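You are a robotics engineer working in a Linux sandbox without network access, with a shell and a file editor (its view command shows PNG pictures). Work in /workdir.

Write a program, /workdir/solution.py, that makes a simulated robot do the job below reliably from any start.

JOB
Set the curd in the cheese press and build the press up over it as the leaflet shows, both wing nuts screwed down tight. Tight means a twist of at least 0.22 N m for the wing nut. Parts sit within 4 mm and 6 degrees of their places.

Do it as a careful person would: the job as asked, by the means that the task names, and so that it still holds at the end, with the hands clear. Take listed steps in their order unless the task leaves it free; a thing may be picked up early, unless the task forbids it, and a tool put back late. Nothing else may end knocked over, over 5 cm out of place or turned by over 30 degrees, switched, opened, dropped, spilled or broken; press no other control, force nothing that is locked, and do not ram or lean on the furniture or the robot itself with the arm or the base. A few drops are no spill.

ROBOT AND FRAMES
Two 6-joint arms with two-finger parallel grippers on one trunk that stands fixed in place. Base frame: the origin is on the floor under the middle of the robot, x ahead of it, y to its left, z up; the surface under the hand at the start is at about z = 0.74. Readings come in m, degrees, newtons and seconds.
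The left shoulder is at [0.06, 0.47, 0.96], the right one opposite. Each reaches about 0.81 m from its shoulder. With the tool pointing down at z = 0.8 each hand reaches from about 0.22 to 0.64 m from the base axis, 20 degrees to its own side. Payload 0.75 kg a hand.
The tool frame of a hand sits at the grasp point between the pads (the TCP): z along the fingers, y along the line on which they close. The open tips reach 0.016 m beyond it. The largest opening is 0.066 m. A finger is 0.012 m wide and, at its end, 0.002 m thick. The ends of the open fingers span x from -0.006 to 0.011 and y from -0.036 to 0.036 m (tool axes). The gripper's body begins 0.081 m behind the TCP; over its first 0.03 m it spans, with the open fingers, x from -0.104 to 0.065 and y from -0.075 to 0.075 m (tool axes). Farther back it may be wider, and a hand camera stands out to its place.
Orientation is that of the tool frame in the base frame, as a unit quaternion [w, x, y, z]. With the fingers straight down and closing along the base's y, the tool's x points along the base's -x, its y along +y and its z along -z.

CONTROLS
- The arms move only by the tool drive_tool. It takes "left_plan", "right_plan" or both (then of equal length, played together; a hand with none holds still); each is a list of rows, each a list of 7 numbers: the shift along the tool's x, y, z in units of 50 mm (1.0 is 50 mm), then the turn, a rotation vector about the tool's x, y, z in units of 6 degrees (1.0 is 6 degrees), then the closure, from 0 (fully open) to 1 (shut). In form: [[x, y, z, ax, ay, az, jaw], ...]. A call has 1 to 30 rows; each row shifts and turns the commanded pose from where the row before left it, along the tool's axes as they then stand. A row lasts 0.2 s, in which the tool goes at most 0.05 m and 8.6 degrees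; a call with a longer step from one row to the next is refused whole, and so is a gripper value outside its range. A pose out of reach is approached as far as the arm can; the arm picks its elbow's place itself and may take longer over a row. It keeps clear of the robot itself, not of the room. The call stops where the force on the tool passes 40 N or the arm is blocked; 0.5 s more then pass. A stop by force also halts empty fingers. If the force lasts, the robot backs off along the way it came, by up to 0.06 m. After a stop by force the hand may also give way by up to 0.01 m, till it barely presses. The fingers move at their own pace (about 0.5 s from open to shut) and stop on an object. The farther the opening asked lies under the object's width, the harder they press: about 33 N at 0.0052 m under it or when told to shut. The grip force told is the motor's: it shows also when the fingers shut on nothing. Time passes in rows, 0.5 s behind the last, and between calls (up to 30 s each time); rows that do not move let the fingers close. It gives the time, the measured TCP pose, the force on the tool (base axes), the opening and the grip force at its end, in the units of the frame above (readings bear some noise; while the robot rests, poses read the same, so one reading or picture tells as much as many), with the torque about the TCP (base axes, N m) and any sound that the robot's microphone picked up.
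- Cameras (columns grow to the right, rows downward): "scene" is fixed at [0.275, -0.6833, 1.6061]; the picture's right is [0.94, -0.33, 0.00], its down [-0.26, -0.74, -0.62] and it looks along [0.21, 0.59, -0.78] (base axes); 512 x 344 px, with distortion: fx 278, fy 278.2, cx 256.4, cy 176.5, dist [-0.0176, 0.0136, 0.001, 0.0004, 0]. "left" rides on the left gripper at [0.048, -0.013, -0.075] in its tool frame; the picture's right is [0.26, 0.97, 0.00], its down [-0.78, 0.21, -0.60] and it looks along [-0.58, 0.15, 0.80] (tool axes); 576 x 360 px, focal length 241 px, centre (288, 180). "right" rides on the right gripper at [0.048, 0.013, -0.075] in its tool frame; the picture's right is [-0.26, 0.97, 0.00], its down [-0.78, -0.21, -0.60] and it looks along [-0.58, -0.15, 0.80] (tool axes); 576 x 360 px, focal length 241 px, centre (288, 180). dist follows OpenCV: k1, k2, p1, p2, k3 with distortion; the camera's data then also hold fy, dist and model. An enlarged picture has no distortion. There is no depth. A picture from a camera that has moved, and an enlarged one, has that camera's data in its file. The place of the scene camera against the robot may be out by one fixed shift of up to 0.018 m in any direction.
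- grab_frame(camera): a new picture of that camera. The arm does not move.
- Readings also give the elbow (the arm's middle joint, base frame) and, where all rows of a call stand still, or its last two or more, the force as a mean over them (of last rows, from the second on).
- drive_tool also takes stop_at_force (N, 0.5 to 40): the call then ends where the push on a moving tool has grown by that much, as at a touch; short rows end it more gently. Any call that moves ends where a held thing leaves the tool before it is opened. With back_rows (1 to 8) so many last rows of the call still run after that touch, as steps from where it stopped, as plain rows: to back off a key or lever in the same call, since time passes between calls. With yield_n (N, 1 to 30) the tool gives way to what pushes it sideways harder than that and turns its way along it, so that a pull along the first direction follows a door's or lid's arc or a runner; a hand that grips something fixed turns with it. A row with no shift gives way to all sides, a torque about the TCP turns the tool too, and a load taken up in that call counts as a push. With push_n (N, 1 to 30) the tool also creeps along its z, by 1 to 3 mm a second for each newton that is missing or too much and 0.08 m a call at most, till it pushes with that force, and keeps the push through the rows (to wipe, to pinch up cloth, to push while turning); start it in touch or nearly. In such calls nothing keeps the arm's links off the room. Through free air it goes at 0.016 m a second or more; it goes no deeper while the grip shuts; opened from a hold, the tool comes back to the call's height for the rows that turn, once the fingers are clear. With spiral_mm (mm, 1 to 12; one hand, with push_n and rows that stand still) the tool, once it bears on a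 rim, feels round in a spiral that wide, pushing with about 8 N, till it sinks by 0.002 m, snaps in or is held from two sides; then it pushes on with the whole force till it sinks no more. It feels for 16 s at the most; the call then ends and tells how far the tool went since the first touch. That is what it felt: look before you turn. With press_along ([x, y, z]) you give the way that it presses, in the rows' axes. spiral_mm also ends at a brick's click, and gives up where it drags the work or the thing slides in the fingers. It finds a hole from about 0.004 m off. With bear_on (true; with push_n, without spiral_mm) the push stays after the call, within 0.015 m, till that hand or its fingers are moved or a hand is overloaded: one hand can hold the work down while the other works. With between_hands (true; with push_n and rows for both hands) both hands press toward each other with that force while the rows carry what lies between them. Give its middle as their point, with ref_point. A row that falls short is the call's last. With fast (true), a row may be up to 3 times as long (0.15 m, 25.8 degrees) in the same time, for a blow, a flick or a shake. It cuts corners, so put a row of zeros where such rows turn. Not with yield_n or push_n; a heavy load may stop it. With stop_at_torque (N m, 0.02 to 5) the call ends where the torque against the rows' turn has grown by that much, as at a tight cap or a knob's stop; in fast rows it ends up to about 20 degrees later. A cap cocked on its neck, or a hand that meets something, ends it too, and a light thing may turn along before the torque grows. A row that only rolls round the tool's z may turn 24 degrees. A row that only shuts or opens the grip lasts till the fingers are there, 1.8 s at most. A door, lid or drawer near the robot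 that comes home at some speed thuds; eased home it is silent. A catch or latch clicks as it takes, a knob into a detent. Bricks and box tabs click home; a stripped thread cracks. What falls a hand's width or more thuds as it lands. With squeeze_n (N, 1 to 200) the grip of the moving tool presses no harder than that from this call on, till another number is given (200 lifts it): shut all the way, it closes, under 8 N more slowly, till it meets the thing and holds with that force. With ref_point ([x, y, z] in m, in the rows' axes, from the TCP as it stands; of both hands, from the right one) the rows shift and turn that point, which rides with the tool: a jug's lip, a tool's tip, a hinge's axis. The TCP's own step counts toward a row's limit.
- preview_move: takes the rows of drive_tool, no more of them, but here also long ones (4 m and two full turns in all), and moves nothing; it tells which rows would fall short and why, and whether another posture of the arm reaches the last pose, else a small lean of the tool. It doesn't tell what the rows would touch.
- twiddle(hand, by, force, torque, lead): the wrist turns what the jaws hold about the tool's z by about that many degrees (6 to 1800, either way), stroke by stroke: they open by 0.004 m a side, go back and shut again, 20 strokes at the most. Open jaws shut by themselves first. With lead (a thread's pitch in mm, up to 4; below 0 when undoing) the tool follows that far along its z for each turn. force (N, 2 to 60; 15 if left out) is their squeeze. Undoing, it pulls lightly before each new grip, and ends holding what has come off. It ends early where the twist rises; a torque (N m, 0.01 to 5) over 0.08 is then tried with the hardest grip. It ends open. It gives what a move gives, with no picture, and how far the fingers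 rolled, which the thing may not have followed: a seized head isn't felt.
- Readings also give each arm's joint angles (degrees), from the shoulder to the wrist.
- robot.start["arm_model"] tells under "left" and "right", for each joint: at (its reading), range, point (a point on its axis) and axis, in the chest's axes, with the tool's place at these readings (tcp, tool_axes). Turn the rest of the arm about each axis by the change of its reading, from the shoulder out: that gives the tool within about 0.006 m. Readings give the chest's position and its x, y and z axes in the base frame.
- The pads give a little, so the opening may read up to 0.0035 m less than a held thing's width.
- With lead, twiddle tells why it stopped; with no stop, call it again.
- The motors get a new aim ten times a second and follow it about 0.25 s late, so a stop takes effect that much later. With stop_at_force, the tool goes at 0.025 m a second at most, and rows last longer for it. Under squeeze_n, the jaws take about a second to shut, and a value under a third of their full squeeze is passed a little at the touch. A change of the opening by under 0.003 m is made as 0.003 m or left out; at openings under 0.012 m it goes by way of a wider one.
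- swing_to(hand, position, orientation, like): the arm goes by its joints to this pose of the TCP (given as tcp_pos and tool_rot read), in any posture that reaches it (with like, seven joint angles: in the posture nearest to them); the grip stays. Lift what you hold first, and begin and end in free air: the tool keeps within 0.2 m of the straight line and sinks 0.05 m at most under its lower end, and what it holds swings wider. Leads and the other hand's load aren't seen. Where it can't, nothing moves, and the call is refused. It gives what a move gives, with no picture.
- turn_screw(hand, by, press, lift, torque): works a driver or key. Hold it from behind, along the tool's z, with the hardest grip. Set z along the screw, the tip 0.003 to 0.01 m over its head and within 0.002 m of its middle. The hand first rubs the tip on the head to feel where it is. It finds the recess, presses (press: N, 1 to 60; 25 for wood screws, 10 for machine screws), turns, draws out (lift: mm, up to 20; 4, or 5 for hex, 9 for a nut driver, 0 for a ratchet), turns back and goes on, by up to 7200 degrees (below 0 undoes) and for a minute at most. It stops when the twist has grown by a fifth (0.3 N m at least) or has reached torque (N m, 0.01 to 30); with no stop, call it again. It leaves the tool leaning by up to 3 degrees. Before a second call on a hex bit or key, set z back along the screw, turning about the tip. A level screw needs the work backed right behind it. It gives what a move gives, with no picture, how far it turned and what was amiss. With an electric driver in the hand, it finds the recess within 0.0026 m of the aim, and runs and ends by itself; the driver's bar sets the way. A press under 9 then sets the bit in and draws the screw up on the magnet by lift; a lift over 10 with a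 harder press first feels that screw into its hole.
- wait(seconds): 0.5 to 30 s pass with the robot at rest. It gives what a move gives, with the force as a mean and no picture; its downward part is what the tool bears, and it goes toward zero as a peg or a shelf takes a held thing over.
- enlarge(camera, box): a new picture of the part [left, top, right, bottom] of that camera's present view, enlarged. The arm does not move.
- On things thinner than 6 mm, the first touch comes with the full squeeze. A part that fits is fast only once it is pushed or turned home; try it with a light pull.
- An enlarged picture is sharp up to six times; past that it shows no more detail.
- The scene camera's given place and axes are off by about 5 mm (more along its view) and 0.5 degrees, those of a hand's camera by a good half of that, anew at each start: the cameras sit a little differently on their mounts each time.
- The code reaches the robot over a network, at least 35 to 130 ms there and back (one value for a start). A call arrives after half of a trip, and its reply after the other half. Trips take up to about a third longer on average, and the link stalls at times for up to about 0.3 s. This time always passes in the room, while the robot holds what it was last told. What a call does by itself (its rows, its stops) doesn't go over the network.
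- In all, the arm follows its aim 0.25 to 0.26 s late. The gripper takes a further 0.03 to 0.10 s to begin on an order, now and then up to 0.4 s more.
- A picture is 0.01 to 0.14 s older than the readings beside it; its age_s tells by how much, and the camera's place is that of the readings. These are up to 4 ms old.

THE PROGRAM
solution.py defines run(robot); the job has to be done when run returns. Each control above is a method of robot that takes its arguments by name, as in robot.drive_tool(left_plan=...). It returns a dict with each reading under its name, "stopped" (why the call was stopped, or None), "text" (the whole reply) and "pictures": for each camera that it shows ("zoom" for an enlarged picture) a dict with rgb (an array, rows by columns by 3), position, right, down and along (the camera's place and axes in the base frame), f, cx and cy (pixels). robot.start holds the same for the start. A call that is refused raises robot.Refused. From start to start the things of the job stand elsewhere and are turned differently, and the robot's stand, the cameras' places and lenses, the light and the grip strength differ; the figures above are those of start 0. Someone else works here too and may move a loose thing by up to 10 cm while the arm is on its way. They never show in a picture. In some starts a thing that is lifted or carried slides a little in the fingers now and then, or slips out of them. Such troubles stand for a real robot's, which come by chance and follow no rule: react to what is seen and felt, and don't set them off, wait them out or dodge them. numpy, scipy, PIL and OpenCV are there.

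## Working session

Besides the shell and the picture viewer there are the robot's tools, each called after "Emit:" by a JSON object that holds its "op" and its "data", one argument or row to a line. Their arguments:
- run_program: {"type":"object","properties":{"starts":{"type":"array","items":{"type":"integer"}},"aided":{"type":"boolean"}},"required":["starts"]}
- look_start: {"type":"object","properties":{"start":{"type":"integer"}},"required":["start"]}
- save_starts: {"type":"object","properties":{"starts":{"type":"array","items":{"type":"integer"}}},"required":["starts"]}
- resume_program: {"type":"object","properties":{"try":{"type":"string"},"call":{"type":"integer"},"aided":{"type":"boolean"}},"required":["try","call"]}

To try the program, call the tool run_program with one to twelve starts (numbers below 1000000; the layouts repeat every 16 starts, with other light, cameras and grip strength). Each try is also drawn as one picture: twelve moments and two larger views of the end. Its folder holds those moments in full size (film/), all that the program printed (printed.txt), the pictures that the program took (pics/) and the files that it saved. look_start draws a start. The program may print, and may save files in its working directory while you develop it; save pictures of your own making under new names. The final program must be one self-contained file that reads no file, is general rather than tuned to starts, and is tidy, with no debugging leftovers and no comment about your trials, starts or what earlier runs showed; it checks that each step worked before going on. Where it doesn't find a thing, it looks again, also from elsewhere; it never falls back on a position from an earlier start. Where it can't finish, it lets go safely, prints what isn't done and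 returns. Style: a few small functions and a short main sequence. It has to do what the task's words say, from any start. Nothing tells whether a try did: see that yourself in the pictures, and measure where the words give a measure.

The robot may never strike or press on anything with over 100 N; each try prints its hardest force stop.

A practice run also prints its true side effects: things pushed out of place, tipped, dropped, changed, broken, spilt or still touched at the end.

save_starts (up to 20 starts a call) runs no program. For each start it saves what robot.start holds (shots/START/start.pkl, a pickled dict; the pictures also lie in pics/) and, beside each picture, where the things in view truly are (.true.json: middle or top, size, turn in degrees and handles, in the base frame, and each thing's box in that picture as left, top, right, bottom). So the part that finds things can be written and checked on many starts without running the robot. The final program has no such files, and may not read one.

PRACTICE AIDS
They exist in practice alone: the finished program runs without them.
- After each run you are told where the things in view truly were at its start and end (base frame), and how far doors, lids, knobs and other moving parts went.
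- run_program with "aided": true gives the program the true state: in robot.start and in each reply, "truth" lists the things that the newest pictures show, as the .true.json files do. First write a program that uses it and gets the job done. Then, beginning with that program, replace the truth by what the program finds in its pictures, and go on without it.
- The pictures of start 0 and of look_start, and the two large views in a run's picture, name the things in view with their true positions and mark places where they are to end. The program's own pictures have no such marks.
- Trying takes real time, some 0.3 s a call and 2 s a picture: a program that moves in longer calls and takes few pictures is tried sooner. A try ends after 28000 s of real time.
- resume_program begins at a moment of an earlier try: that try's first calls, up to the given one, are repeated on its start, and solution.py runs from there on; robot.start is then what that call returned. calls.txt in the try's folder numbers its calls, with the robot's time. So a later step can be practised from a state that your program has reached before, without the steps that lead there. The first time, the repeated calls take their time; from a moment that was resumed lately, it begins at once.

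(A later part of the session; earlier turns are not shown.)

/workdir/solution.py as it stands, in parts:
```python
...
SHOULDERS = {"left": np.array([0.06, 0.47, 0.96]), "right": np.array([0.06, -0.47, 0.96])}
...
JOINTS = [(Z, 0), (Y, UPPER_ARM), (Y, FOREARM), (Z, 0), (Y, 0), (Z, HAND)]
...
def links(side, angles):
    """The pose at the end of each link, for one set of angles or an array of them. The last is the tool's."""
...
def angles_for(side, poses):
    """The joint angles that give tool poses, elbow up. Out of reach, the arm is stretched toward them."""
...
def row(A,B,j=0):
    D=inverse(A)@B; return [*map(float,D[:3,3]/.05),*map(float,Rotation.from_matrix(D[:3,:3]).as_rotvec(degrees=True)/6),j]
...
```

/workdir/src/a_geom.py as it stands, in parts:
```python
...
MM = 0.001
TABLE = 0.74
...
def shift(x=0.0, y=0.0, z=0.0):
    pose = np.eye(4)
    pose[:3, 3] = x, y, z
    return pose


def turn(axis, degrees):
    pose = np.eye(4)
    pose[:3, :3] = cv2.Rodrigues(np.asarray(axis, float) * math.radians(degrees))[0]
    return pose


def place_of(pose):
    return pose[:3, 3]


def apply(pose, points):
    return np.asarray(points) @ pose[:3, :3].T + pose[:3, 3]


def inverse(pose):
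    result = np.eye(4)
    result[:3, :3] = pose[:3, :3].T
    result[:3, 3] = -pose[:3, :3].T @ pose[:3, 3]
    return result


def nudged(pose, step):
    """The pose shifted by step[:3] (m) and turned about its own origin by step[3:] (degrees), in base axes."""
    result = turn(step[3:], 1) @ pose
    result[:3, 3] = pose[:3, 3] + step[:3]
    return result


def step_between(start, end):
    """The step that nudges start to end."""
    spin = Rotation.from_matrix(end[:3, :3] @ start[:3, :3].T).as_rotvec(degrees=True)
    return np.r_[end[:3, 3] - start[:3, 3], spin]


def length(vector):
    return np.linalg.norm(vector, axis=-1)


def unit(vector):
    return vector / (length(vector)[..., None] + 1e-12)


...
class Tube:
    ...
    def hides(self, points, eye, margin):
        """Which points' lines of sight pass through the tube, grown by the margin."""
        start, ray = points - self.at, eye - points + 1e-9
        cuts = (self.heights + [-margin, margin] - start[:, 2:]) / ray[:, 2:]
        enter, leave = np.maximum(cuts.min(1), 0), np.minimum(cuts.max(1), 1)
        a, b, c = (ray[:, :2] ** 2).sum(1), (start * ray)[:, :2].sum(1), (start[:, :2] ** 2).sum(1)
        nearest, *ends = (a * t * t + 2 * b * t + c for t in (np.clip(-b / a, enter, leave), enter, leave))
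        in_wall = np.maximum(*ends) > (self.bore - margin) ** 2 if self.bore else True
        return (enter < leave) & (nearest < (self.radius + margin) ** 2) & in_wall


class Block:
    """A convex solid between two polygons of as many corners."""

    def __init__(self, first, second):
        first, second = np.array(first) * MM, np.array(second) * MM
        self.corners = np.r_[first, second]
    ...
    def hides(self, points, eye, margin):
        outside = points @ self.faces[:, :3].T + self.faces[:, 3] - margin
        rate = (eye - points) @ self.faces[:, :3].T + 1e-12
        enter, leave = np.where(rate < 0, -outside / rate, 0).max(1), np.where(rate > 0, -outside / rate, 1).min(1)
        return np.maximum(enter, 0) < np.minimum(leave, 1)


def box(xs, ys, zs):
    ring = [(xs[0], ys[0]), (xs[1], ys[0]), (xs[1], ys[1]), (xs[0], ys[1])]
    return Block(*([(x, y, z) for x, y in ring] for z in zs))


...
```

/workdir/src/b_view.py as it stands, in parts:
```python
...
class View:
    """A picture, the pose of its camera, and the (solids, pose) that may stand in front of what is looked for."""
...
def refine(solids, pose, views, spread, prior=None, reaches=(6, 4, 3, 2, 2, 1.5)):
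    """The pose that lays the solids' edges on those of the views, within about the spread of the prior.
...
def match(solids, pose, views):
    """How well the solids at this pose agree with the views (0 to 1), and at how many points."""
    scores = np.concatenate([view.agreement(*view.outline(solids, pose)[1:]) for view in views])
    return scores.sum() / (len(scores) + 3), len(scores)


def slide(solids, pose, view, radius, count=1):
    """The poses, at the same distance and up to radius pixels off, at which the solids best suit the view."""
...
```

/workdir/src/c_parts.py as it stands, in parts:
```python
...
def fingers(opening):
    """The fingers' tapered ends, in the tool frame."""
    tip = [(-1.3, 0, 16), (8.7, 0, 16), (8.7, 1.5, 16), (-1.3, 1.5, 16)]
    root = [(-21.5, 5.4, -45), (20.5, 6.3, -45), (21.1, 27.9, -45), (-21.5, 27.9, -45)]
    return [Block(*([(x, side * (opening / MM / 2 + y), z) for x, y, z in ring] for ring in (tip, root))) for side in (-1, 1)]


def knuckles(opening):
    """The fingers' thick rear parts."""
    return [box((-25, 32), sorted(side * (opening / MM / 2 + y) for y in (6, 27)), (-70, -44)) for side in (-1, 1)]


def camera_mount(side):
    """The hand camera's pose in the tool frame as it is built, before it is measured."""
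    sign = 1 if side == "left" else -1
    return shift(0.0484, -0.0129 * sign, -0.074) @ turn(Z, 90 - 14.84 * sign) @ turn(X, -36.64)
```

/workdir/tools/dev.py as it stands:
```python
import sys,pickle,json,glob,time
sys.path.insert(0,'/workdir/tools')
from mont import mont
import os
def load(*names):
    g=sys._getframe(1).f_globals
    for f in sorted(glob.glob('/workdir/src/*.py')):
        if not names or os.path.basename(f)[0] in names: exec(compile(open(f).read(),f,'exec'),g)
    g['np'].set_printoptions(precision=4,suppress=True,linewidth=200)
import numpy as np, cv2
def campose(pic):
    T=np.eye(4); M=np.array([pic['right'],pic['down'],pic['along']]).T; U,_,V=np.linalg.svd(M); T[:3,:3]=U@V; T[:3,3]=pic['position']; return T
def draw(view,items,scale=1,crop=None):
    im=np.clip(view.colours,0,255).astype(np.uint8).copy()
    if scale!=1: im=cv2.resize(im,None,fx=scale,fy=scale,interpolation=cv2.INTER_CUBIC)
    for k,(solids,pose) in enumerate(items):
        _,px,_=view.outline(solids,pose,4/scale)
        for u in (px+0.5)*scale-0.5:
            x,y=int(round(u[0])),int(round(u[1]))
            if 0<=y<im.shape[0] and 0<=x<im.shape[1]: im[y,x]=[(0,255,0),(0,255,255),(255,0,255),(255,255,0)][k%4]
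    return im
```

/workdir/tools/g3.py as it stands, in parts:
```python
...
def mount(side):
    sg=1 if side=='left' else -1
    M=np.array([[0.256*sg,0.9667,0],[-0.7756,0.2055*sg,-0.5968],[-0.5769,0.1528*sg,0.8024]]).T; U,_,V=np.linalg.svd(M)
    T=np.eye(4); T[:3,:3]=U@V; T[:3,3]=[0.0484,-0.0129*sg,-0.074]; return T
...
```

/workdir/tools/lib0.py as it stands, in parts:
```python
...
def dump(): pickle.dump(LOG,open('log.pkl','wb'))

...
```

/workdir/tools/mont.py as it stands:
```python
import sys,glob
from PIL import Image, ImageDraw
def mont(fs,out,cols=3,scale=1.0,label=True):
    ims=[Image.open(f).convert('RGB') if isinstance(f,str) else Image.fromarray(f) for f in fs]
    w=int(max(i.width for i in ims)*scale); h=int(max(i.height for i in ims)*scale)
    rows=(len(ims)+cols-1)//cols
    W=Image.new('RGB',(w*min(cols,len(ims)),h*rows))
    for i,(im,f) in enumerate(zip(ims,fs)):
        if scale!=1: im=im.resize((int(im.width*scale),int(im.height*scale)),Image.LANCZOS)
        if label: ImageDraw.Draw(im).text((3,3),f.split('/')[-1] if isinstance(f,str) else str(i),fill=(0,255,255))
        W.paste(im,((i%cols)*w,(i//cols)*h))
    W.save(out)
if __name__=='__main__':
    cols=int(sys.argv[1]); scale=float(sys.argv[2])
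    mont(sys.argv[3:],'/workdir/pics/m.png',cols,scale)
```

View /workdir/start0/pics/000_left.png

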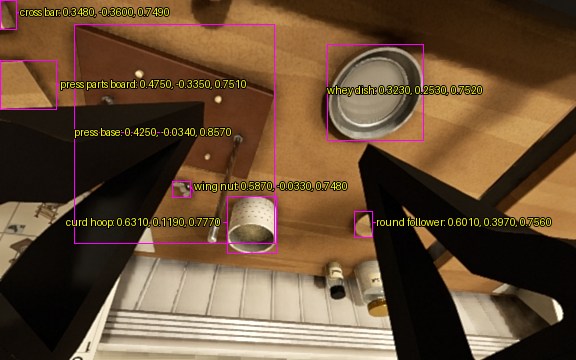

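```bash
cd /workdir; python3 - <<'E'
p='/workdir/src/a_geom.py'; s=open(p).read()
s=s.replace('''        return (enter < leave) & (nearest < (self.radius + margin) ** 2) & in_wall
''','''        return (enter < leave) & (nearest < (self.radius + margin) ** 2) & in_wall

    def distance(self, points):
        out = length(points[..., :2] - self.at[:2])
        across = np.maximum(out - self.radius, self.bore - out if self.bore else -1)
        along = np.maximum(self.heights[0] - points[..., 2], points[..., 2] - self.heights[1])
        return np.where((across > 0) & (along > 0), np.hypot(across, along), np.maximum(across, along))
''')
s=s.replace('''        return np.maximum(enter, 0) < np.minimum(leave, 1)
''','''        return np.maximum(enter, 0) < np.minimum(leave, 1)

    def distance(self, points):
        return (points @ self.faces[:, :3].T + self.faces[:, 3]).max(-1)
''')
open(p,'w').write(s)
E
cat > src/e_arm.py <<'E'


# ---------------------------------------------------------------- an arm

# What sets the true hand apart from its readings: offsets of the six joints (degrees), the give of four of them
# under the arm's weight (degrees per N m), and a step of the camera on its mount.
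USUAL_FLAWS = np.r_[np.zeros(6), 0.0, 0.6, 0.6, 0.0, np.zeros(6)]
FLAW_SPREAD = np.r_[1.5, 1.5, 1.5, 3, 3, 3, 0.1, 0.4, 0.5, 0.4, [5 * MM] * 3, [0.25] * 3]
WEIGHTS = [(1, -0.09, 7.8), (2, -0.11, 7.2), (5, -0.11, 7.1)]


def joint_errors(side, angles, flaws):
    """True joint angles less their readings."""
    poses, errors = links(side, angles), flaws[:6] + 0 * angles
    for joint, give in zip((1, 2, 3, 4), flaws[6:10]):
        axis, pivot = poses[joint][..., :3, :3] @ JOINTS[joint][0], poses[joint - 1][..., :3, 3]
        for link, back, weight in WEIGHTS:
            if link >= joint:
                lever = poses[link][..., :3, 3] + back * poses[link][..., :3, 2] - pivot
                errors[..., joint] += give * (np.cross(lever, -weight * Z) * axis).sum(-1)
    return errors


def in_steps(side, corners, stride):
    """Joint angles along straight lines between the corners, so close that the tool goes a stride (m) at most."""
    path = []
    for start, end in zip(corners, corners[1:]):
        poses = links(side, np.linspace(start, end, 9))[-1]
        steps = np.array([step_between(a, b) for a, b in zip(poses, poses[1:])])
        count = 8 * max(length(steps[:, :3]).max() / stride, length(steps[:, 3:]).max() / min(200 * stride, 7))
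        path.extend(np.linspace(start, end, int(count) + 2)[1:])
    return np.array(path)


class Arm:
    """One arm with its gripper and camera. Poses and angles are true ones, unless they are called readings."""

    def __init__(self, robot, side):
        self.robot, self.side, self.flaws, self.sightings = robot, side, USUAL_FLAWS, []
        self.closure, self.trim, self.load = 0.0, np.zeros(6), None
        self.read(robot.start)
        self.aim = links(side, self.readings)[-1]

    def read(self, reply):
        pose = shift(*reply[self.side + "_tcp_pos"])
        pose[:3, :3] = Rotation.from_quat(np.roll(reply[self.side + "_tool_rot"], -1)).as_matrix()
        self.readings, self.opening = angles_for(self.side, pose), reply[self.side + "_opening"]
        self.force, self.torque = (np.array(reply[self.side + name]) for name in ("_force", "_torque"))
        self.reply = reply

    @property
    def angles(self):
        return self.readings + joint_errors(self.side, self.readings, self.flaws)

    @property
    def pose(self):
        return links(self.side, self.angles)[-1]

    def camera(self, readings, flaws):
        tool = links(self.side, readings + joint_errors(self.side, readings, flaws))[-1]
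        return tool @ nudged(camera_mount(self.side), flaws[10:])

    def drive(self, path, closures=None, **options):
        """Goes through the joint angles of the path, one a row. Tells whether nothing stopped the arm."""
        path = np.array(path) - joint_errors(self.side, np.array(path), self.flaws)
        path[:, 2] = np.maximum(path[:, 2], 10)
        closures = [self.closure] * len(path) if closures is None else closures
        orders = [(nudged(pose, self.trim), float(closure)) for pose, closure in zip(links(self.side, path)[-1], closures)]
        for first in range(0, len(orders), 30):
            rows = []
            for pose, self.closure in orders[first:first + 30]:
                step = step_between(np.eye(4), inverse(self.aim) @ pose)
                rows.append([*map(float, step[:3] / 0.05), *map(float, step[3:] / 6), self.closure])
                self.aim = pose
            self.read(self.robot.drive_tool(**{self.side + "_plan": rows}, **options))
            if self.reply["stopped"]:
                self.aim, self.trim = links(self.side, self.readings)[-1], np.zeros(6)
                return False
        return True

    def follow(self, corners, stride=0.03, **options):
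        """Goes through the corners (joint angles) in free air."""
        self.trim = np.zeros(6)
        aimed = angles_for(self.side, self.aim)
        return self.drive(in_steps(self.side, [aimed + joint_errors(self.side, aimed, self.flaws), *corners], stride), **options)

    def glide(self, poses, stride=0.01, **options):
        """Goes in straight lines from the first of the tool poses through the others."""
        path = [poses[0]]
        for start, end in zip(poses, poses[1:]):
            step = step_between(start, end)
            count = int(max(length(step[:3]) / stride, length(step[3:]) / 4)) + 1
            path += [nudged(start, step * part / count) for part in range(1, count + 1)]
        return self.drive(angles_for(self.side, np.array(path)), **options)

    def settle(self, pose, back, within=0.6 * MM):
        """Brings the tool to the pose. It comes from the same side each time, so the joints' friction acts alike."""
        sideways = unit(np.cross(Z, place_of(pose) - SHOULDERS[self.side]))
        ways = 0.018 * back + 0.007 * sideways, 0.009 * back, 0 * back, 0 * back
        for _ in range(7):
            self.drive(angles_for(self.side, np.array([shift(*way) @ pose for way in ways])[[0, 0, 1, 2, 3]]))
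            error = step_between(self.pose, pose)
            if length(error[:3]) < within and length(error[3:]) < 0.8:
                break
            self.trim = self.trim + error * [0.9, 0.9, 0.9, 0.6, 0.6, 0.6]

    def grip(self, opening, **options):
        self.closure = 1 - min(opening / 0.066, 1)
        self.read(self.robot.drive_tool(**{self.side + "_plan": [[0] * 6 + [self.closure]] * 2}, **options))

    def view(self, points=None):
        """A picture, enlarged round the points if some are given."""
        camera = self.camera(self.readings, self.flaws)
        if points is None:
            picture = self.robot.grab_frame(camera=self.side)["pictures"][self.side]
        else:
            local = apply(inverse(camera), points)
            pixels = FRAME / 2 + FOCAL * local[:, :2] / np.maximum(local[:, 2:], 0.02)
            low, high = np.clip([pixels.min(0), pixels.max(0)], 0, FRAME)
            size = FRAME * np.clip(((high - low) / FRAME).max(), 1 / 6, 0.95)
            corner = np.clip((low + high - size) / 2, 0, FRAME - size)
            picture = self.robot.enlarge(camera=self.side, box=[int(v) for v in (*corner, *corner + size)])["pictures"]["zoom"]
        return View(picture, camera, [(fingers(self.opening) + knuckles(self.opening), self.pose, 1.5 * MM)])
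E
cat >> src/c_parts.py <<'E'


FRAME, FOCAL = np.array([576, 360]), 241.3
E
cat > tools/build.py <<'E'
import glob,sys
src=''.join(open(f).read() for f in sorted(glob.glob('/workdir/src/*.py')) if len(sys.argv)<2 or not f.endswith('z_main.py'))
for f in sys.argv[1:]: src+='\n\n'+open(f).read()
open('/workdir/solution.py','w').write(src); compile(src,'solution.py','exec'); print(len(src.splitlines()),'lines')
E
cat > tools/x2.py <<'E'
import pickle
LOG=[]
def look_pose(side,eye,target,roll,row=120):
    M=camera_mount(side); ray=M[:3,:3]@unit(np.array([0,(row-180)/FOCAL,1]))
    R0=turn(Z,roll)@turn(Y,180); R=np.eye(4); R[:3,:3]=Rotation.align_vectors([unit(target-eye)],[R0[:3,:3]@ray])[0].as_matrix()
    return shift(*eye)@R@R0@shift(*-place_of(M))
def snap(a,tag,points=None,**k):
    r=a.robot.grab_frame(camera=a.side) if points is None else None
    if points is not None:
        old=a.robot.enlarge; got=[]
        class P:
            def enlarge(s,**kk): got.append(old(**kk)); return got[-1]
        rb=a.robot; a.robot=P(); a.view(points); a.robot=rb; r=got[0]
    LOG.append(dict(side=a.side,tag=tag,pic=r['pictures'].get('zoom') or r['pictures'][a.side],readings=a.readings,op=a.opening,truth=r.get('truth'),**k))
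def run(robot):
    rng=np.random.default_rng(1)
    A={s:Arm(robot,s) for s in('left','right')}; sg={'left':1,'right':-1}
    b=[t for t in robot.start['truth'] if t['name']=='press base'][0]
    B=shift(*b['centre'][:2],TABLE)@turn(Z,b['yaw']); c=apply(B,[0,0,.05])
    park={s:angles_for(s,shift(.3,.4*sg[s],1.08)@turn(Y,180)) for s in A}
    for s,a in A.items():
        a.follow([angles_for(s,shift(0,.02*sg[s],max(0,1.04-a.pose[2,3]))@a.pose),park[s]])
    for s,a in A.items():
        for op in(.066,.04,.018):
            a.grip(op); snap(a,'fingers',apply(a.pose,np.concatenate([f.corners for f in fingers(op)])[[0,1,2,3,8,9,10,11]]*[2,1.3,-.5]).tolist()+[apply(a.pose,[0,0,.03])])
            snap(a,'fingersw')
        a.grip(.066); n=0
        while n<10:
            eye=c+np.array([rng.uniform(-.25,.15),rng.uniform(-.3,.3),rng.uniform(0.25,.45)])
            T=look_pose(s,eye,c,rng.uniform(-80,80)-50*sg[s]); q=angles_for(s,T)
            if T[2,3]<1.02 or q[2]<20 or not 25<q[4]<118 or abs(q[3])>70 or abs(q[5])>150 or T[2,2]>-0.6: continue
            n+=1; a.follow([q,q])
            snap(a,'base',apply(B,list(itertools.product((-.145,.145),(-.1,.1),(0,)))+[(-.096,0,.24),(.096,0,.24)]),B=B)
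        a.follow([park[s]])
    # the right hand seen by the left
    r,l=A['right'],A['left']
    for yaw,op in((0,.066),(90,.066),(90,.018),(180,.018)):
        r.follow([angles_for('right',shift(.3,-.08,1.05)@turn(Z,yaw-20 if yaw==180 else yaw)@turn(Y,180))]); r.grip(op)
        T=look_pose('left',np.array([.3,.27,1.2]),np.array([.3,-.08,1.16]),-90,170); l.follow([angles_for('left',T)]*2)
        snap(l,'hand',apply(r.pose,list(itertools.product((-.1,.1),(-.1,.1),(.03,-.24)))),other=r.readings,oop=r.opening)
    l.follow([park['left']])
    # push the plate's edge sideways with shut fingers
    r.grip(0); 
    u=B[:3,1]*np.sign(B[0,1]); e=B[:3,0]*-np.sign(B[1,0]); P=place_of(B)-u*.11+e*.1
    T=shift(*P[:2],.765)@turn(Z,b['yaw']+(0 if B[1,0]>0 else 180))@turn(Y,180)
    r.follow([angles_for('right',shift(0,0,.28)@T)]); r.glide([shift(0,0,.28)@T,T]); snap(r,'push')
    for k in range(6):
        r.glide([shift(*u*.012*k)@T,shift(*u*.012*(k+1))@T]); snap(r,'push')
        print(k,(place_of(r.pose)-place_of(T))@u,r.force,[(t['centre'],t['yaw']) for t in LOG[-1]['truth'] if t['name']=='press base'])
    r.glide([shift(*u*.072)@T,T,shift(0,0,.28)@T])
    pickle.dump(LOG,open('log.pkl','wb'))
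E
python3 tools/build.py tools/x2.py
```

```text
517 lines
```

Emit:
{"op": "run_program", "data": {
  "starts": [6,15],
  "aided": true
}}

```text
start 6: the program ran to its end; ended at 140 s after 99 calls; force stops 0; side effects: none; picture: runs/012_start6/film.png
truly, at the start (base frame, m): press base middle [0.422, -0.016, 0.857], turned -88.0 degrees; whey dish middle [0.301, 0.243, 0.752], turned -82.0 degrees; curd hoop middle [0.521, 0.227, 0.777], turned -126.0 degrees; round follower middle [0.55, 0.373, 0.756], turned 162.0 degrees; pusher block middle [0.283, 0.508, 0.762], turned 166.0 degrees; cross bar middle [0.255, -0.059, 0.749], turned 113.0 degrees; coil spring middle [0.419, -0.379, 0.768], turned -97.0 degrees; cross bar middle [0.329, -0.317, 0.749], turned -79.0 degrees; brass washer middle [0.49, -0.305, 0.757], turned -90.0 degrees; brass washer middle [0.49, -0.36, 0.757], turned -90.0 degrees; wing nut middle [0.532, -0.43, 0.748], turned -46.0 degrees; wing nut middle [0.549, -0.254, 0.748], turned 102.0 degrees; press parts board middle [0.465, -0.285, 0.751], turned -90.0 degrees; leaflet middle [0.741, -0.27, 0.873], turned -87.0 degrees
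truly, at the end (base frame, m): press base middle [0.452, -0.001, 0.857], turned -83.0 degrees; whey dish middle [0.301, 0.243, 0.752], turned -82.0 degrees; curd hoop middle [0.521, 0.227, 0.777], turned -126.0 degrees; round follower middle [0.55, 0.373, 0.756], turned 162.0 degrees; pusher block middle [0.283, 0.508, 0.762], turned 166.0 degrees; cross bar middle [0.255, -0.059, 0.749], turned 113.0 degrees; coil spring middle [0.419, -0.379, 0.768], turned -97.0 degrees; coil spring middle [0.55, 0.088, 0.76], turned 105.0 degrees; cross bar middle [0.329, -0.317, 0.749], turned -79.0 degrees; brass washer middle [0.49, -0.305, 0.757], turned -90.0 degrees; brass washer middle [0.49, -0.36, 0.757], turned -90.0 degrees; wing nut middle [0.532, -0.43, 0.748], turned -46.0 degrees; wing nut middle [0.549, -0.254, 0.748], turned 102.0 degrees; press parts board middle [0.465, -0.285, 0.751], turned -90.0 degrees
0 0.011321002367669924 [-7.5 -7.4  1.8] [([0.422, -0.016, 0.857], -88.0)]
1 0.013435225615679454 [-14.4 -10.9   7.2] [([0.422, -0.016, 0.857], -88.0)]
2 0.02006843274612936 [-16.2 -11.5   9.3] [([0.427, -0.013, 0.857], -87.0)]
3 0.02835700467464454 [-18.2 -11.4  11.1] [([0.434, -0.009, 0.857], -86.0)]
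4 0.03760955653701847 [-18.  -12.   11.7] [([0.441, -0.006, 0.857], -84.0)]
5 0.04845187470909957 [-19.4 -11.5  10. ] [([0.45, -0.002, 0.857], -83.0)]

start 15: the program ran to its end; ended at 139 s after 99 calls; force stops 0; side effects: none; picture: runs/012_start15/film.png
truly, at the start (base frame, m): press base middle [0.473, -0.001, 0.857], turned -94.0 degrees; whey dish middle [0.372, 0.24, 0.752], turned -81.0 degrees; curd hoop middle [0.688, 0.126, 0.777], turned -81.0 degrees; round follower middle [0.638, 0.302, 0.756], turned 177.0 degrees; pusher block middle [0.536, 0.501, 0.762], turned 128.0 degrees; cross bar middle [0.298, -0.19, 0.749], turned 81.0 degrees; coil spring middle [0.305, -0.008, 0.76], turned -39.0 degrees; coil spring middle [0.6, -0.041, 0.76], turned -48.0 degrees; cross bar middle [0.399, -0.312, 0.749], turned -83.0 degrees; brass washer middle [0.545, -0.308, 0.757], turned -81.0 degrees; brass washer middle [0.554, -0.363, 0.757], turned -81.0 degrees; wing nut middle [0.549, -0.414, 0.748], turned -59.0 degrees; wing nut middle [0.476, -0.315, 0.756], turned -105.0 degrees; press parts board middle [0.517, -0.292, 0.751], turned -81.0 degrees; leaflet middle [0.757, -0.24, 0.873], turned -84.0 degrees
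truly, at the end (base frame, m): press base middle [0.498, 0.011, 0.857], turned -89.0 degrees; whey dish middle [0.372, 0.24, 0.752], turned -81.0 degrees; curd hoop middle [0.688, 0.126, 0.777], turned -81.0 degrees; round follower middle [0.638, 0.302, 0.756], turned 177.0 degrees; pusher block middle [0.536, 0.501, 0.762], turned 128.0 degrees; cross bar middle [0.298, -0.19, 0.749], turned 81.0 degrees; coil spring middle [0.305, -0.008, 0.76], turned -39.0 degrees; coil spring middle [0.6, -0.041, 0.76], turned -48.0 degrees; cross bar middle [0.399, -0.312, 0.749], turned -83.0 degrees; brass washer middle [0.545, -0.308, 0.757], turned -81.0 degrees; brass washer middle [0.554, -0.363, 0.757], turned -81.0 degrees; wing nut middle [0.549, -0.414, 0.748], turned -59.0 degrees; wing nut middle [0.476, -0.315, 0.756], turned -105.0 degrees; press parts board middle [0.517, -0.292, 0.751], turned -81.0 degrees
0 0.011199479504629387 [-7.3 -7.4  2.8] [([0.473, -0.001, 0.857], -94.0)]
1 0.012784598798641144 [-14.  -12.5   6.6] [([0.473, -0.001, 0.857], -94.0)]
2 0.01887743674757523 [-16.7 -13.2   7.7] [([0.477, 0.002, 0.857], -93.0)]
3 0.027673002342250678 [-17.5 -11.1  13.4] [([0.484, 0.005, 0.857], -92.0)]
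4 0.03634194299833833 [-19.5 -12.6  14.3] [([0.49, 0.008, 0.857], -91.0)]
5 0.04602250406682491 [-18.1 -10.1  12.9] [([0.498, 0.011, 0.857], -90.0)]
```

```bash
cd /workdir
cat > tools/t3.py <<'E'
from dev import *
load('a','b','c','d','e')
L=pickle.load(open('/workdir/runs/012_start6/log.pkl','rb'))
mont([e['pic']['rgb'] for e in L if e['tag']=='hand']+[e['pic']['rgb'] for e in L if e['tag']=='fingers'][:2]+[e['pic']['rgb'] for e in L if e['tag']=='base'][::4],'/workdir/pics/m.png',3)
E
python3 tools/t3.py
```

```text
(no output)
```

View /workdir/pics/m.png

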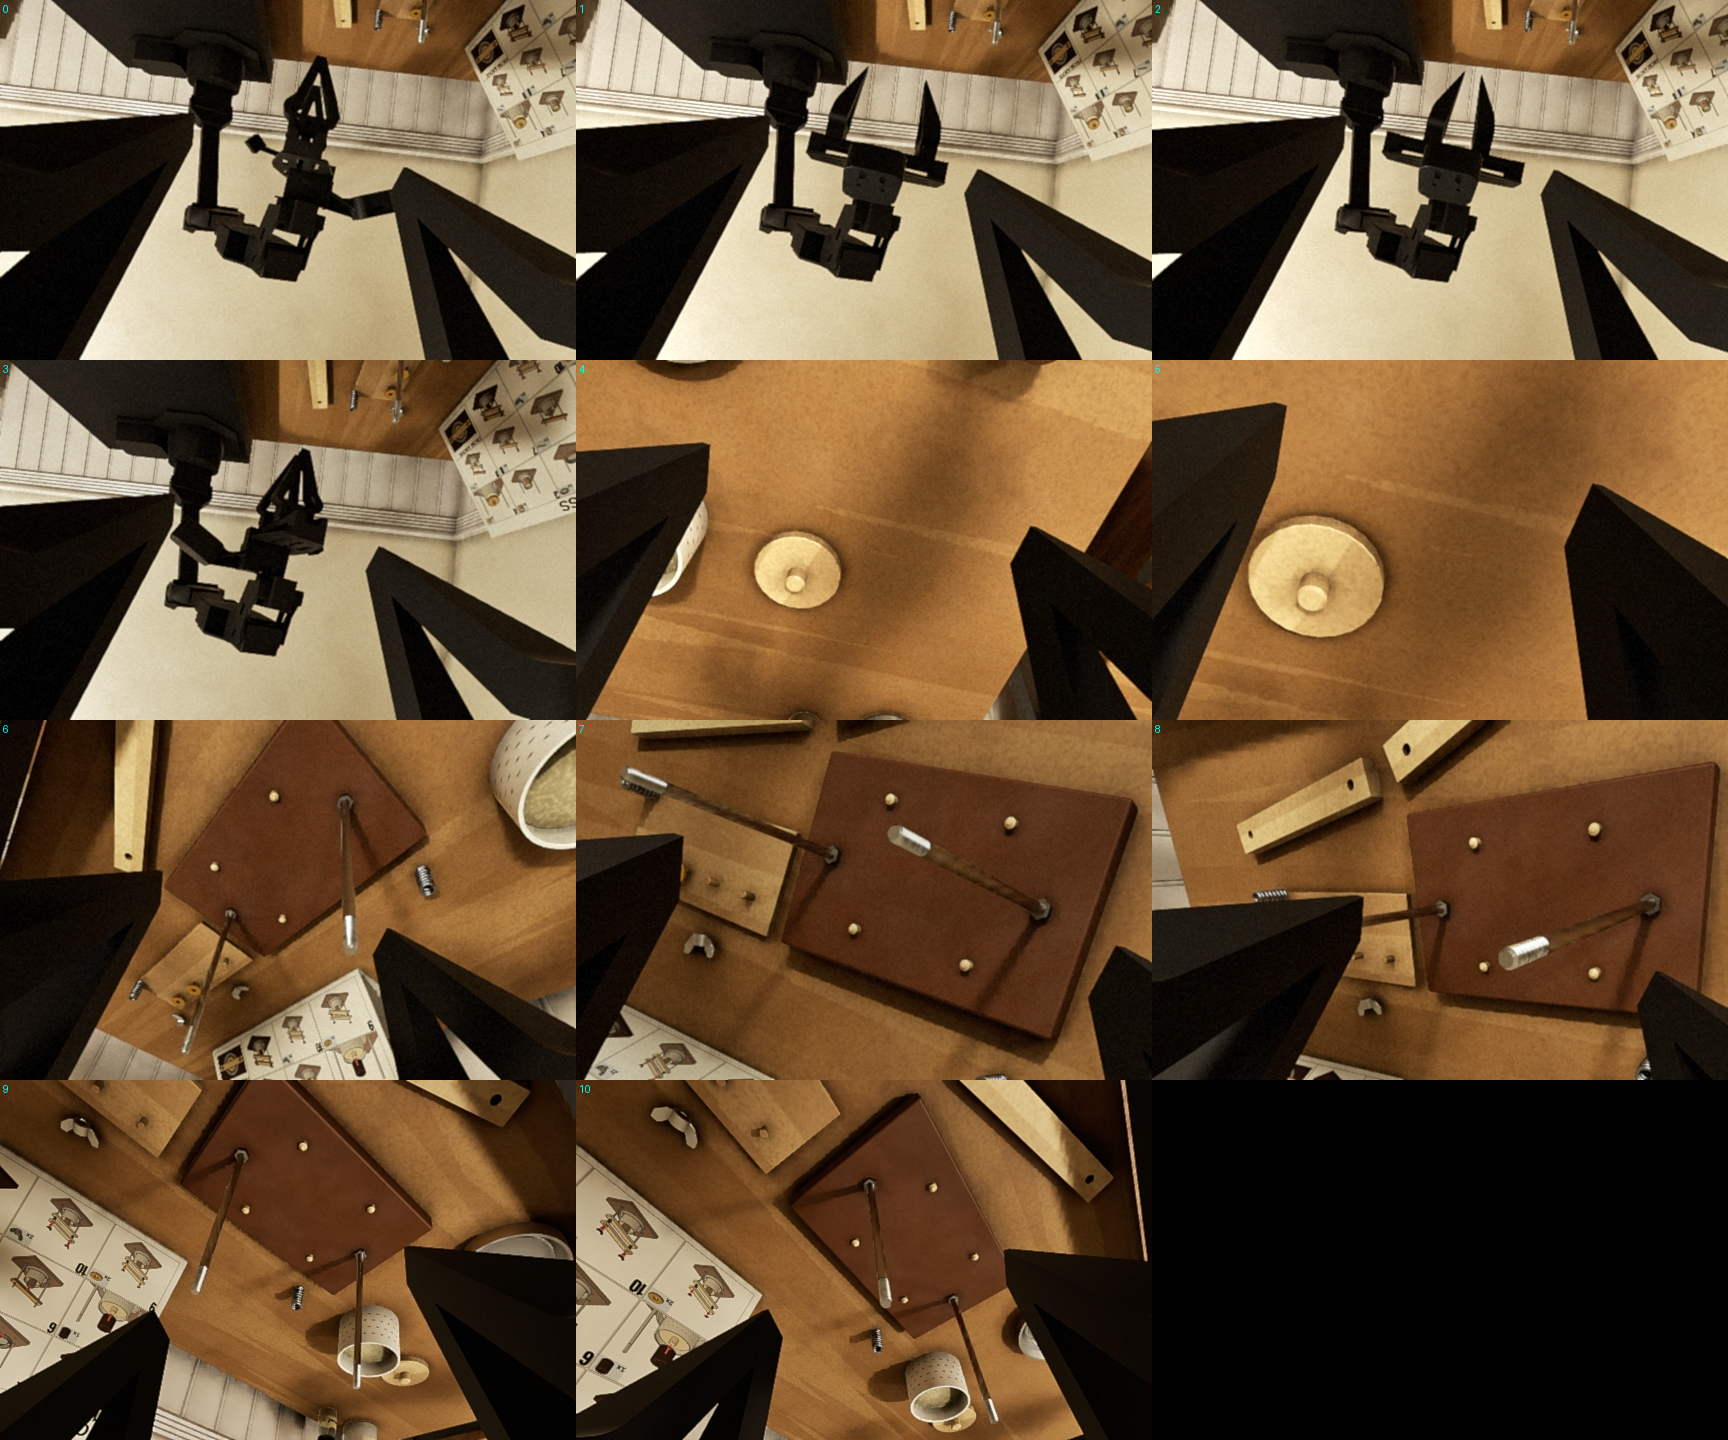

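```bash
cd /workdir; cat > src/f_cal.py <<'E'


# ---------------------------------------------------------------- measuring the arms' flaws

def spread_of(across, up, tilt, spin):
    """A spread of poses from millimetres and degrees."""
    return np.array([across * MM, across * MM, up * MM, tilt, tilt, spin])


def sight_base(view, guess, doubt):
    """The base's pose in one view, if the guess is up to doubt (degrees) off; also its knowledge and match."""
    starts = [start for spin, rise in itertools.product(np.linspace(-doubt, doubt, 5), (-3, 0, 3))
              for start in slide(PLATE, shift(0, 0, rise * doubt * MM) @ guess @ turn(Z, spin), view, view.focal * doubt / 40, 2)]
    spread, fits = spread_of(5 * doubt, 5 * doubt, doubt, doubt), []
    for _, pose in best(starts, 4):
        pose, _ = refine(PLATE, pose, [view], spread, guess, (8, 6, 4, 3, 2))
        pose, knowledge = refine(BASE, pose, [view], spread, guess, (8, 6, 5, 4, 3, 2, 2))
        fits.append((match(BASE, pose, [view])[0], pose, knowledge))
    return best(fits)[0]


def sight_fingers(view, tool, opening):
    """The tool's pose as the fingers show it in one view; also its knowledge and match."""
    solids, view.screens = fingers(opening), [(knuckles(opening), tool, 3 * MM)]
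    ray = unit(place_of(tool) - view.eye)
    starts = [slide(solids, shift(*ray * depth) @ tool, view, view.focal / 9)[0] for depth in np.arange(-12, 13, 2) * MM]
    fits = [refine(solids, pose, [view], spread_of(5, 5, 0.4, 0.4), tool) for _, pose in best(starts, 3)]
    return best([(match(solids, pose, [view])[0], pose, knowledge) for pose, knowledge in fits])[0]


def note_sighting(arm, view, pose, knowledge, of_base):
    doubt = np.linalg.inv(knowledge + np.eye(6)) + np.diag(spread_of(0.3, 0.3, 0.1, 0.1) ** 2)
    arm.sightings.append((of_base, arm.readings, view.camera, pose, np.linalg.cholesky(np.linalg.inv(doubt)).T))


def calibrate(arms, base):
    """Finds the arms' flaws and the base's pose that explain all sightings best. Gives the pose and each misfit."""
    def unpack(values):
        return (USUAL_FLAWS + values[4:].reshape(len(arms), -1) * FLAW_SPREAD,
                shift(*place_of(base)[:2] + 0.1 * values[:2], TABLE + values[2] * MM) @ turn(Z, heading(base) + 30 * values[3]))

    def misfits(values):
        flaws, pose = unpack(values)
        for arm, own in zip(arms, flaws):
            cameras = arm.camera(np.array([sighting[1] for sighting in arm.sightings]).reshape(-1, 6), own)
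            for (of_base, _, believed, seen, weight), camera in zip(arm.sightings, cameras):
                relative = inverse(camera) @ pose if of_base else inverse(nudged(camera_mount(arm.side), own[10:]))
                yield weight @ step_between(seen, believed @ relative)

    fit = optimize.least_squares(lambda values: np.concatenate([values, *misfits(values)]),
                                 np.zeros(4 + len(arms) * len(USUAL_FLAWS)), loss="soft_l1", ftol=1e-4)
    flaws, pose = unpack(fit.x)
    for arm, own in zip(arms, flaws):
        arm.flaws = own
    return pose, length(np.array(list(misfits(fit.x))))
E
python3 - <<'E'
p='/workdir/src/a_geom.py'; s=open(p).read()
s=s.replace('''def length(vector):''','''def heading(pose):
    return math.degrees(math.atan2(pose[1, 0], pose[0, 0]))


def best(scored, count=1):
    """The first few of the tuples, ordered by the score that each begins with."""
    return sorted(scored, key=lambda entry: -entry[0])[:count]


def length(vector):''')
s=s.replace('''    spin = Rotation.from_matrix(end[:3, :3] @ start[:3, :3].T).as_rotvec(degrees=True)
    return np.r_[end[:3, 3] - start[:3, 3], spin]''','''    spin = Rotation.from_matrix(end[:3, :3] @ start[:3, :3].T).as_rotvec(degrees=True)
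    return np.concatenate([end[:3, 3] - start[:3, 3], spin])''')
open(p,'w').write(s)
E
cat > tools/t3.py <<'E'
from dev import *
load('a','b','c','d','e','f')
np.set_printoptions(precision=2)
class Fake:
    def __init__(s,n): s.start=pickle.load(open(f'/workdir/shots/{n%16}/start.pkl','rb'))
for n in (6,15):
    L=pickle.load(open(f'/workdir/runs/012_start{n}/log.pkl','rb'))
    A={s:Arm(Fake(n),s) for s in('left','right')}; ims=[]
    def view(e):
        a=A[e['side']]; a.readings=e['readings']; a.opening=e['op']
        return a,View(e['pic'],a.camera(a.readings,a.flaws),[(fingers(a.opening)+knuckles(a.opening),a.pose,1.5*MM)])
    t0=time.time()
    for e in L:
        if e['tag'] in('fingers',):
            a,v=view(e); s,T,K=sight_fingers(v,a.pose,a.opening); note_sighting(a,v,T,K,False)
            print(e['side'],e['tag'],a.opening,round(s,2),step_between(np.eye(4),inverse(a.pose)@T)*[1e3,1e3,1e3,1,1,1]); ims.append(draw(v,[(fingers(a.opening),T)]))
    B=[e['B'] for e in L if e['tag']=='base'][0]; B0=B
    B,m=calibrate(list(A.values()),B); print(m,time.time()-t0)
    k=0
    for e in L:
        if e['tag']=='base':
            a,v=view(e); s,T,K=sight_base(v,B0,5); note_sighting(a,v,T,K,True); print(round(s,2),end=' ')
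    print(time.time()-t0)
    B,m=calibrate(list(A.values()),B); print(m,step_between(B0,B)*[1e3,1e3,1e3,1,1,1],time.time()-t0)
    for a in A.values():
        print(a.flaws*np.r_[np.ones(10),1e3,1e3,1e3,1,1,1])
        print(np.array([step_between(seen,bel@inverse(a.camera(rd,a.flaws))@B)*[1e3,1e3,1e3,1,1,1] for ob,rd,bel,seen,w in a.sightings if ob]).std(0))
    pickle.dump({s:a.flaws for s,a in A.items()},open(f'/workdir/pics/flaws{n}.pkl','wb'))
mont(ims,'/workdir/pics/m.png',3)
E
python3 tools/t3.py
```

```text
left fingers 0.066 0.89 [ 0.97  0.81 -1.17 -0.13  0.01  0.23]
left fingers 0.04 0.81 [ 0.81  0.84 -1.01 -0.1   0.01  0.07]
left fingers 0.018 0.88 [ 0.5   0.99 -0.28 -0.02  0.02 -0.  ]
right fingers 0.066 0.89 [-1.68 -0.89  4.35  0.14  0.04 -0.13]
right fingers 0.04 0.85 [-1.65 -0.87  4.38  0.14  0.   -0.13]
right fingers 0.018 0.55 [0.13 0.15 0.18 0.   0.01 0.  ]
[0.66 0.18 0.89 0.32 0.22 0.23] 2.2854068279266357
0.64 0.65 0.73 0.74 0.67 0.67 0.69 0.66 0.76 0.71 0.72 0.62 0.66 0.31 0.74 0.27 0.66 0.69 0.69 0.71 17.79460620880127
[ 0.74  0.39  0.86  3.07  4.19  2.34  2.31  3.21  1.87  2.39  1.92  1.14  2.14  0.58  0.49  0.29  2.28 11.48  4.49 27.64  3.56 28.24  2.06  4.14  1.8   1.97] [ 0.86 -0.98  1.74  0.    0.    1.01] 22.336204290390015
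[ 0.77  0.23 -0.95 -1.12  1.3   1.89 -0.02  0.22 -0.45  0.1  -0.79 -0.59  0.92  0.21 -0.08 -0.09]
[0.3  0.47 0.58 0.17 0.17 0.06]
[ 1.82 -0.11  0.26 -4.82 -0.82  1.92  0.02 -0.07  0.51 -0.13  1.65  0.58 -4.3  -0.15 -0.01  0.07]
[1.47 3.99 2.88 0.85 1.06 0.53]
left fingers 0.0659 0.88 [ 2.36  1.85 -1.72 -0.17  0.02  0.21]
left fingers 0.0399 0.81 [ 2.32  1.85 -1.68 -0.13 -0.    0.13]
left fingers 0.0181 0.76 [ 2.01  1.91 -1.06 -0.02  0.01  0.  ]
right fingers 0.0659 0.9 [-0.06  0.4   0.43 -0.07  0.1   0.06]
right fingers 0.0399 0.87 [-0.03  0.4   0.51 -0.04  0.03  0.02]
right fingers 0.0181 0.81 [-0.55  0.27  1.73 -0.   -0.    0.01]
[0.6  0.14 0.61 0.36 0.15 1.08] 2.3217973709106445
0.7 0.64 0.76 0.74 0.72 0.79 0.74 0.68 0.65 0.65 0.62 0.72 0.62 0.64 0.72 0.67 0.63 0.73 0.62 0.7 17.207993984222412
[0.45 0.27 0.76 2.13 1.35 1.81 1.55 2.04 3.39 4.12 1.47 3.65 2.22 0.8  0.63 0.94 1.54 1.92 1.43 2.12 1.79 5.14 3.23 3.74 4.03 2.38] [-0.23 -2.66  2.44  0.    0.   -0.11] 19.769097566604614
[-0.84 -0.32  0.37  1.38 -1.05 -4.95 -0.    0.01 -0.09 -0.03 -2.23 -1.52  1.67  0.25 -0.08 -0.09]
[0.43 0.34 0.59 0.11 0.16 0.07]
[ 0.22 -0.56 -0.47 -1.68  0.39 -0.59  0.03  0.23  0.42  0.36  0.13 -0.29 -0.68  0.12 -0.02 -0.  ]
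[0.35 0.58 0.9  0.18 0.18 0.05]
```

```bash
cd /workdir; cat > tools/t4.py <<'E'
from dev import *
load('a','b','c','d','e','f')
class Fake:
    def __init__(s,n): s.start=pickle.load(open(f'/workdir/shots/{n%16}/start.pkl','rb'))
n=15
L=pickle.load(open(f'/workdir/runs/012_start{n}/log.pkl','rb')); F=pickle.load(open(f'/workdir/pics/flaws{n}.pkl','rb'))
A={s:Arm(Fake(n),s) for s in('left','right')}; ims=[]
for s in A: A[s].flaws=F[s]
l,r=A['left'],A['right']
for e in L:
    if e['tag']=='hand':
        r.readings=e['other']; v=View(e['pic'],l.camera(e['readings'],l.flaws)); v.colours=255*(v.colours/255)**.55
        S=fingers(e['oop'])+knuckles(e['oop'])+[box((-22,22),(-75,75),(-100,-81)),box((-20,25),(-28,28),(-160,-100)),box((-104,-25),(-23,23),(-140,-95)),box((38,58),(3,23),(-90,-70))]
        im=draw(v,[([s],r.pose) for s in S],3); ims.append(im[:900,420:1300])
mont(ims,'/workdir/pics/m.png',2)
E
python3 tools/t4.py
```

```text
(no output)
```

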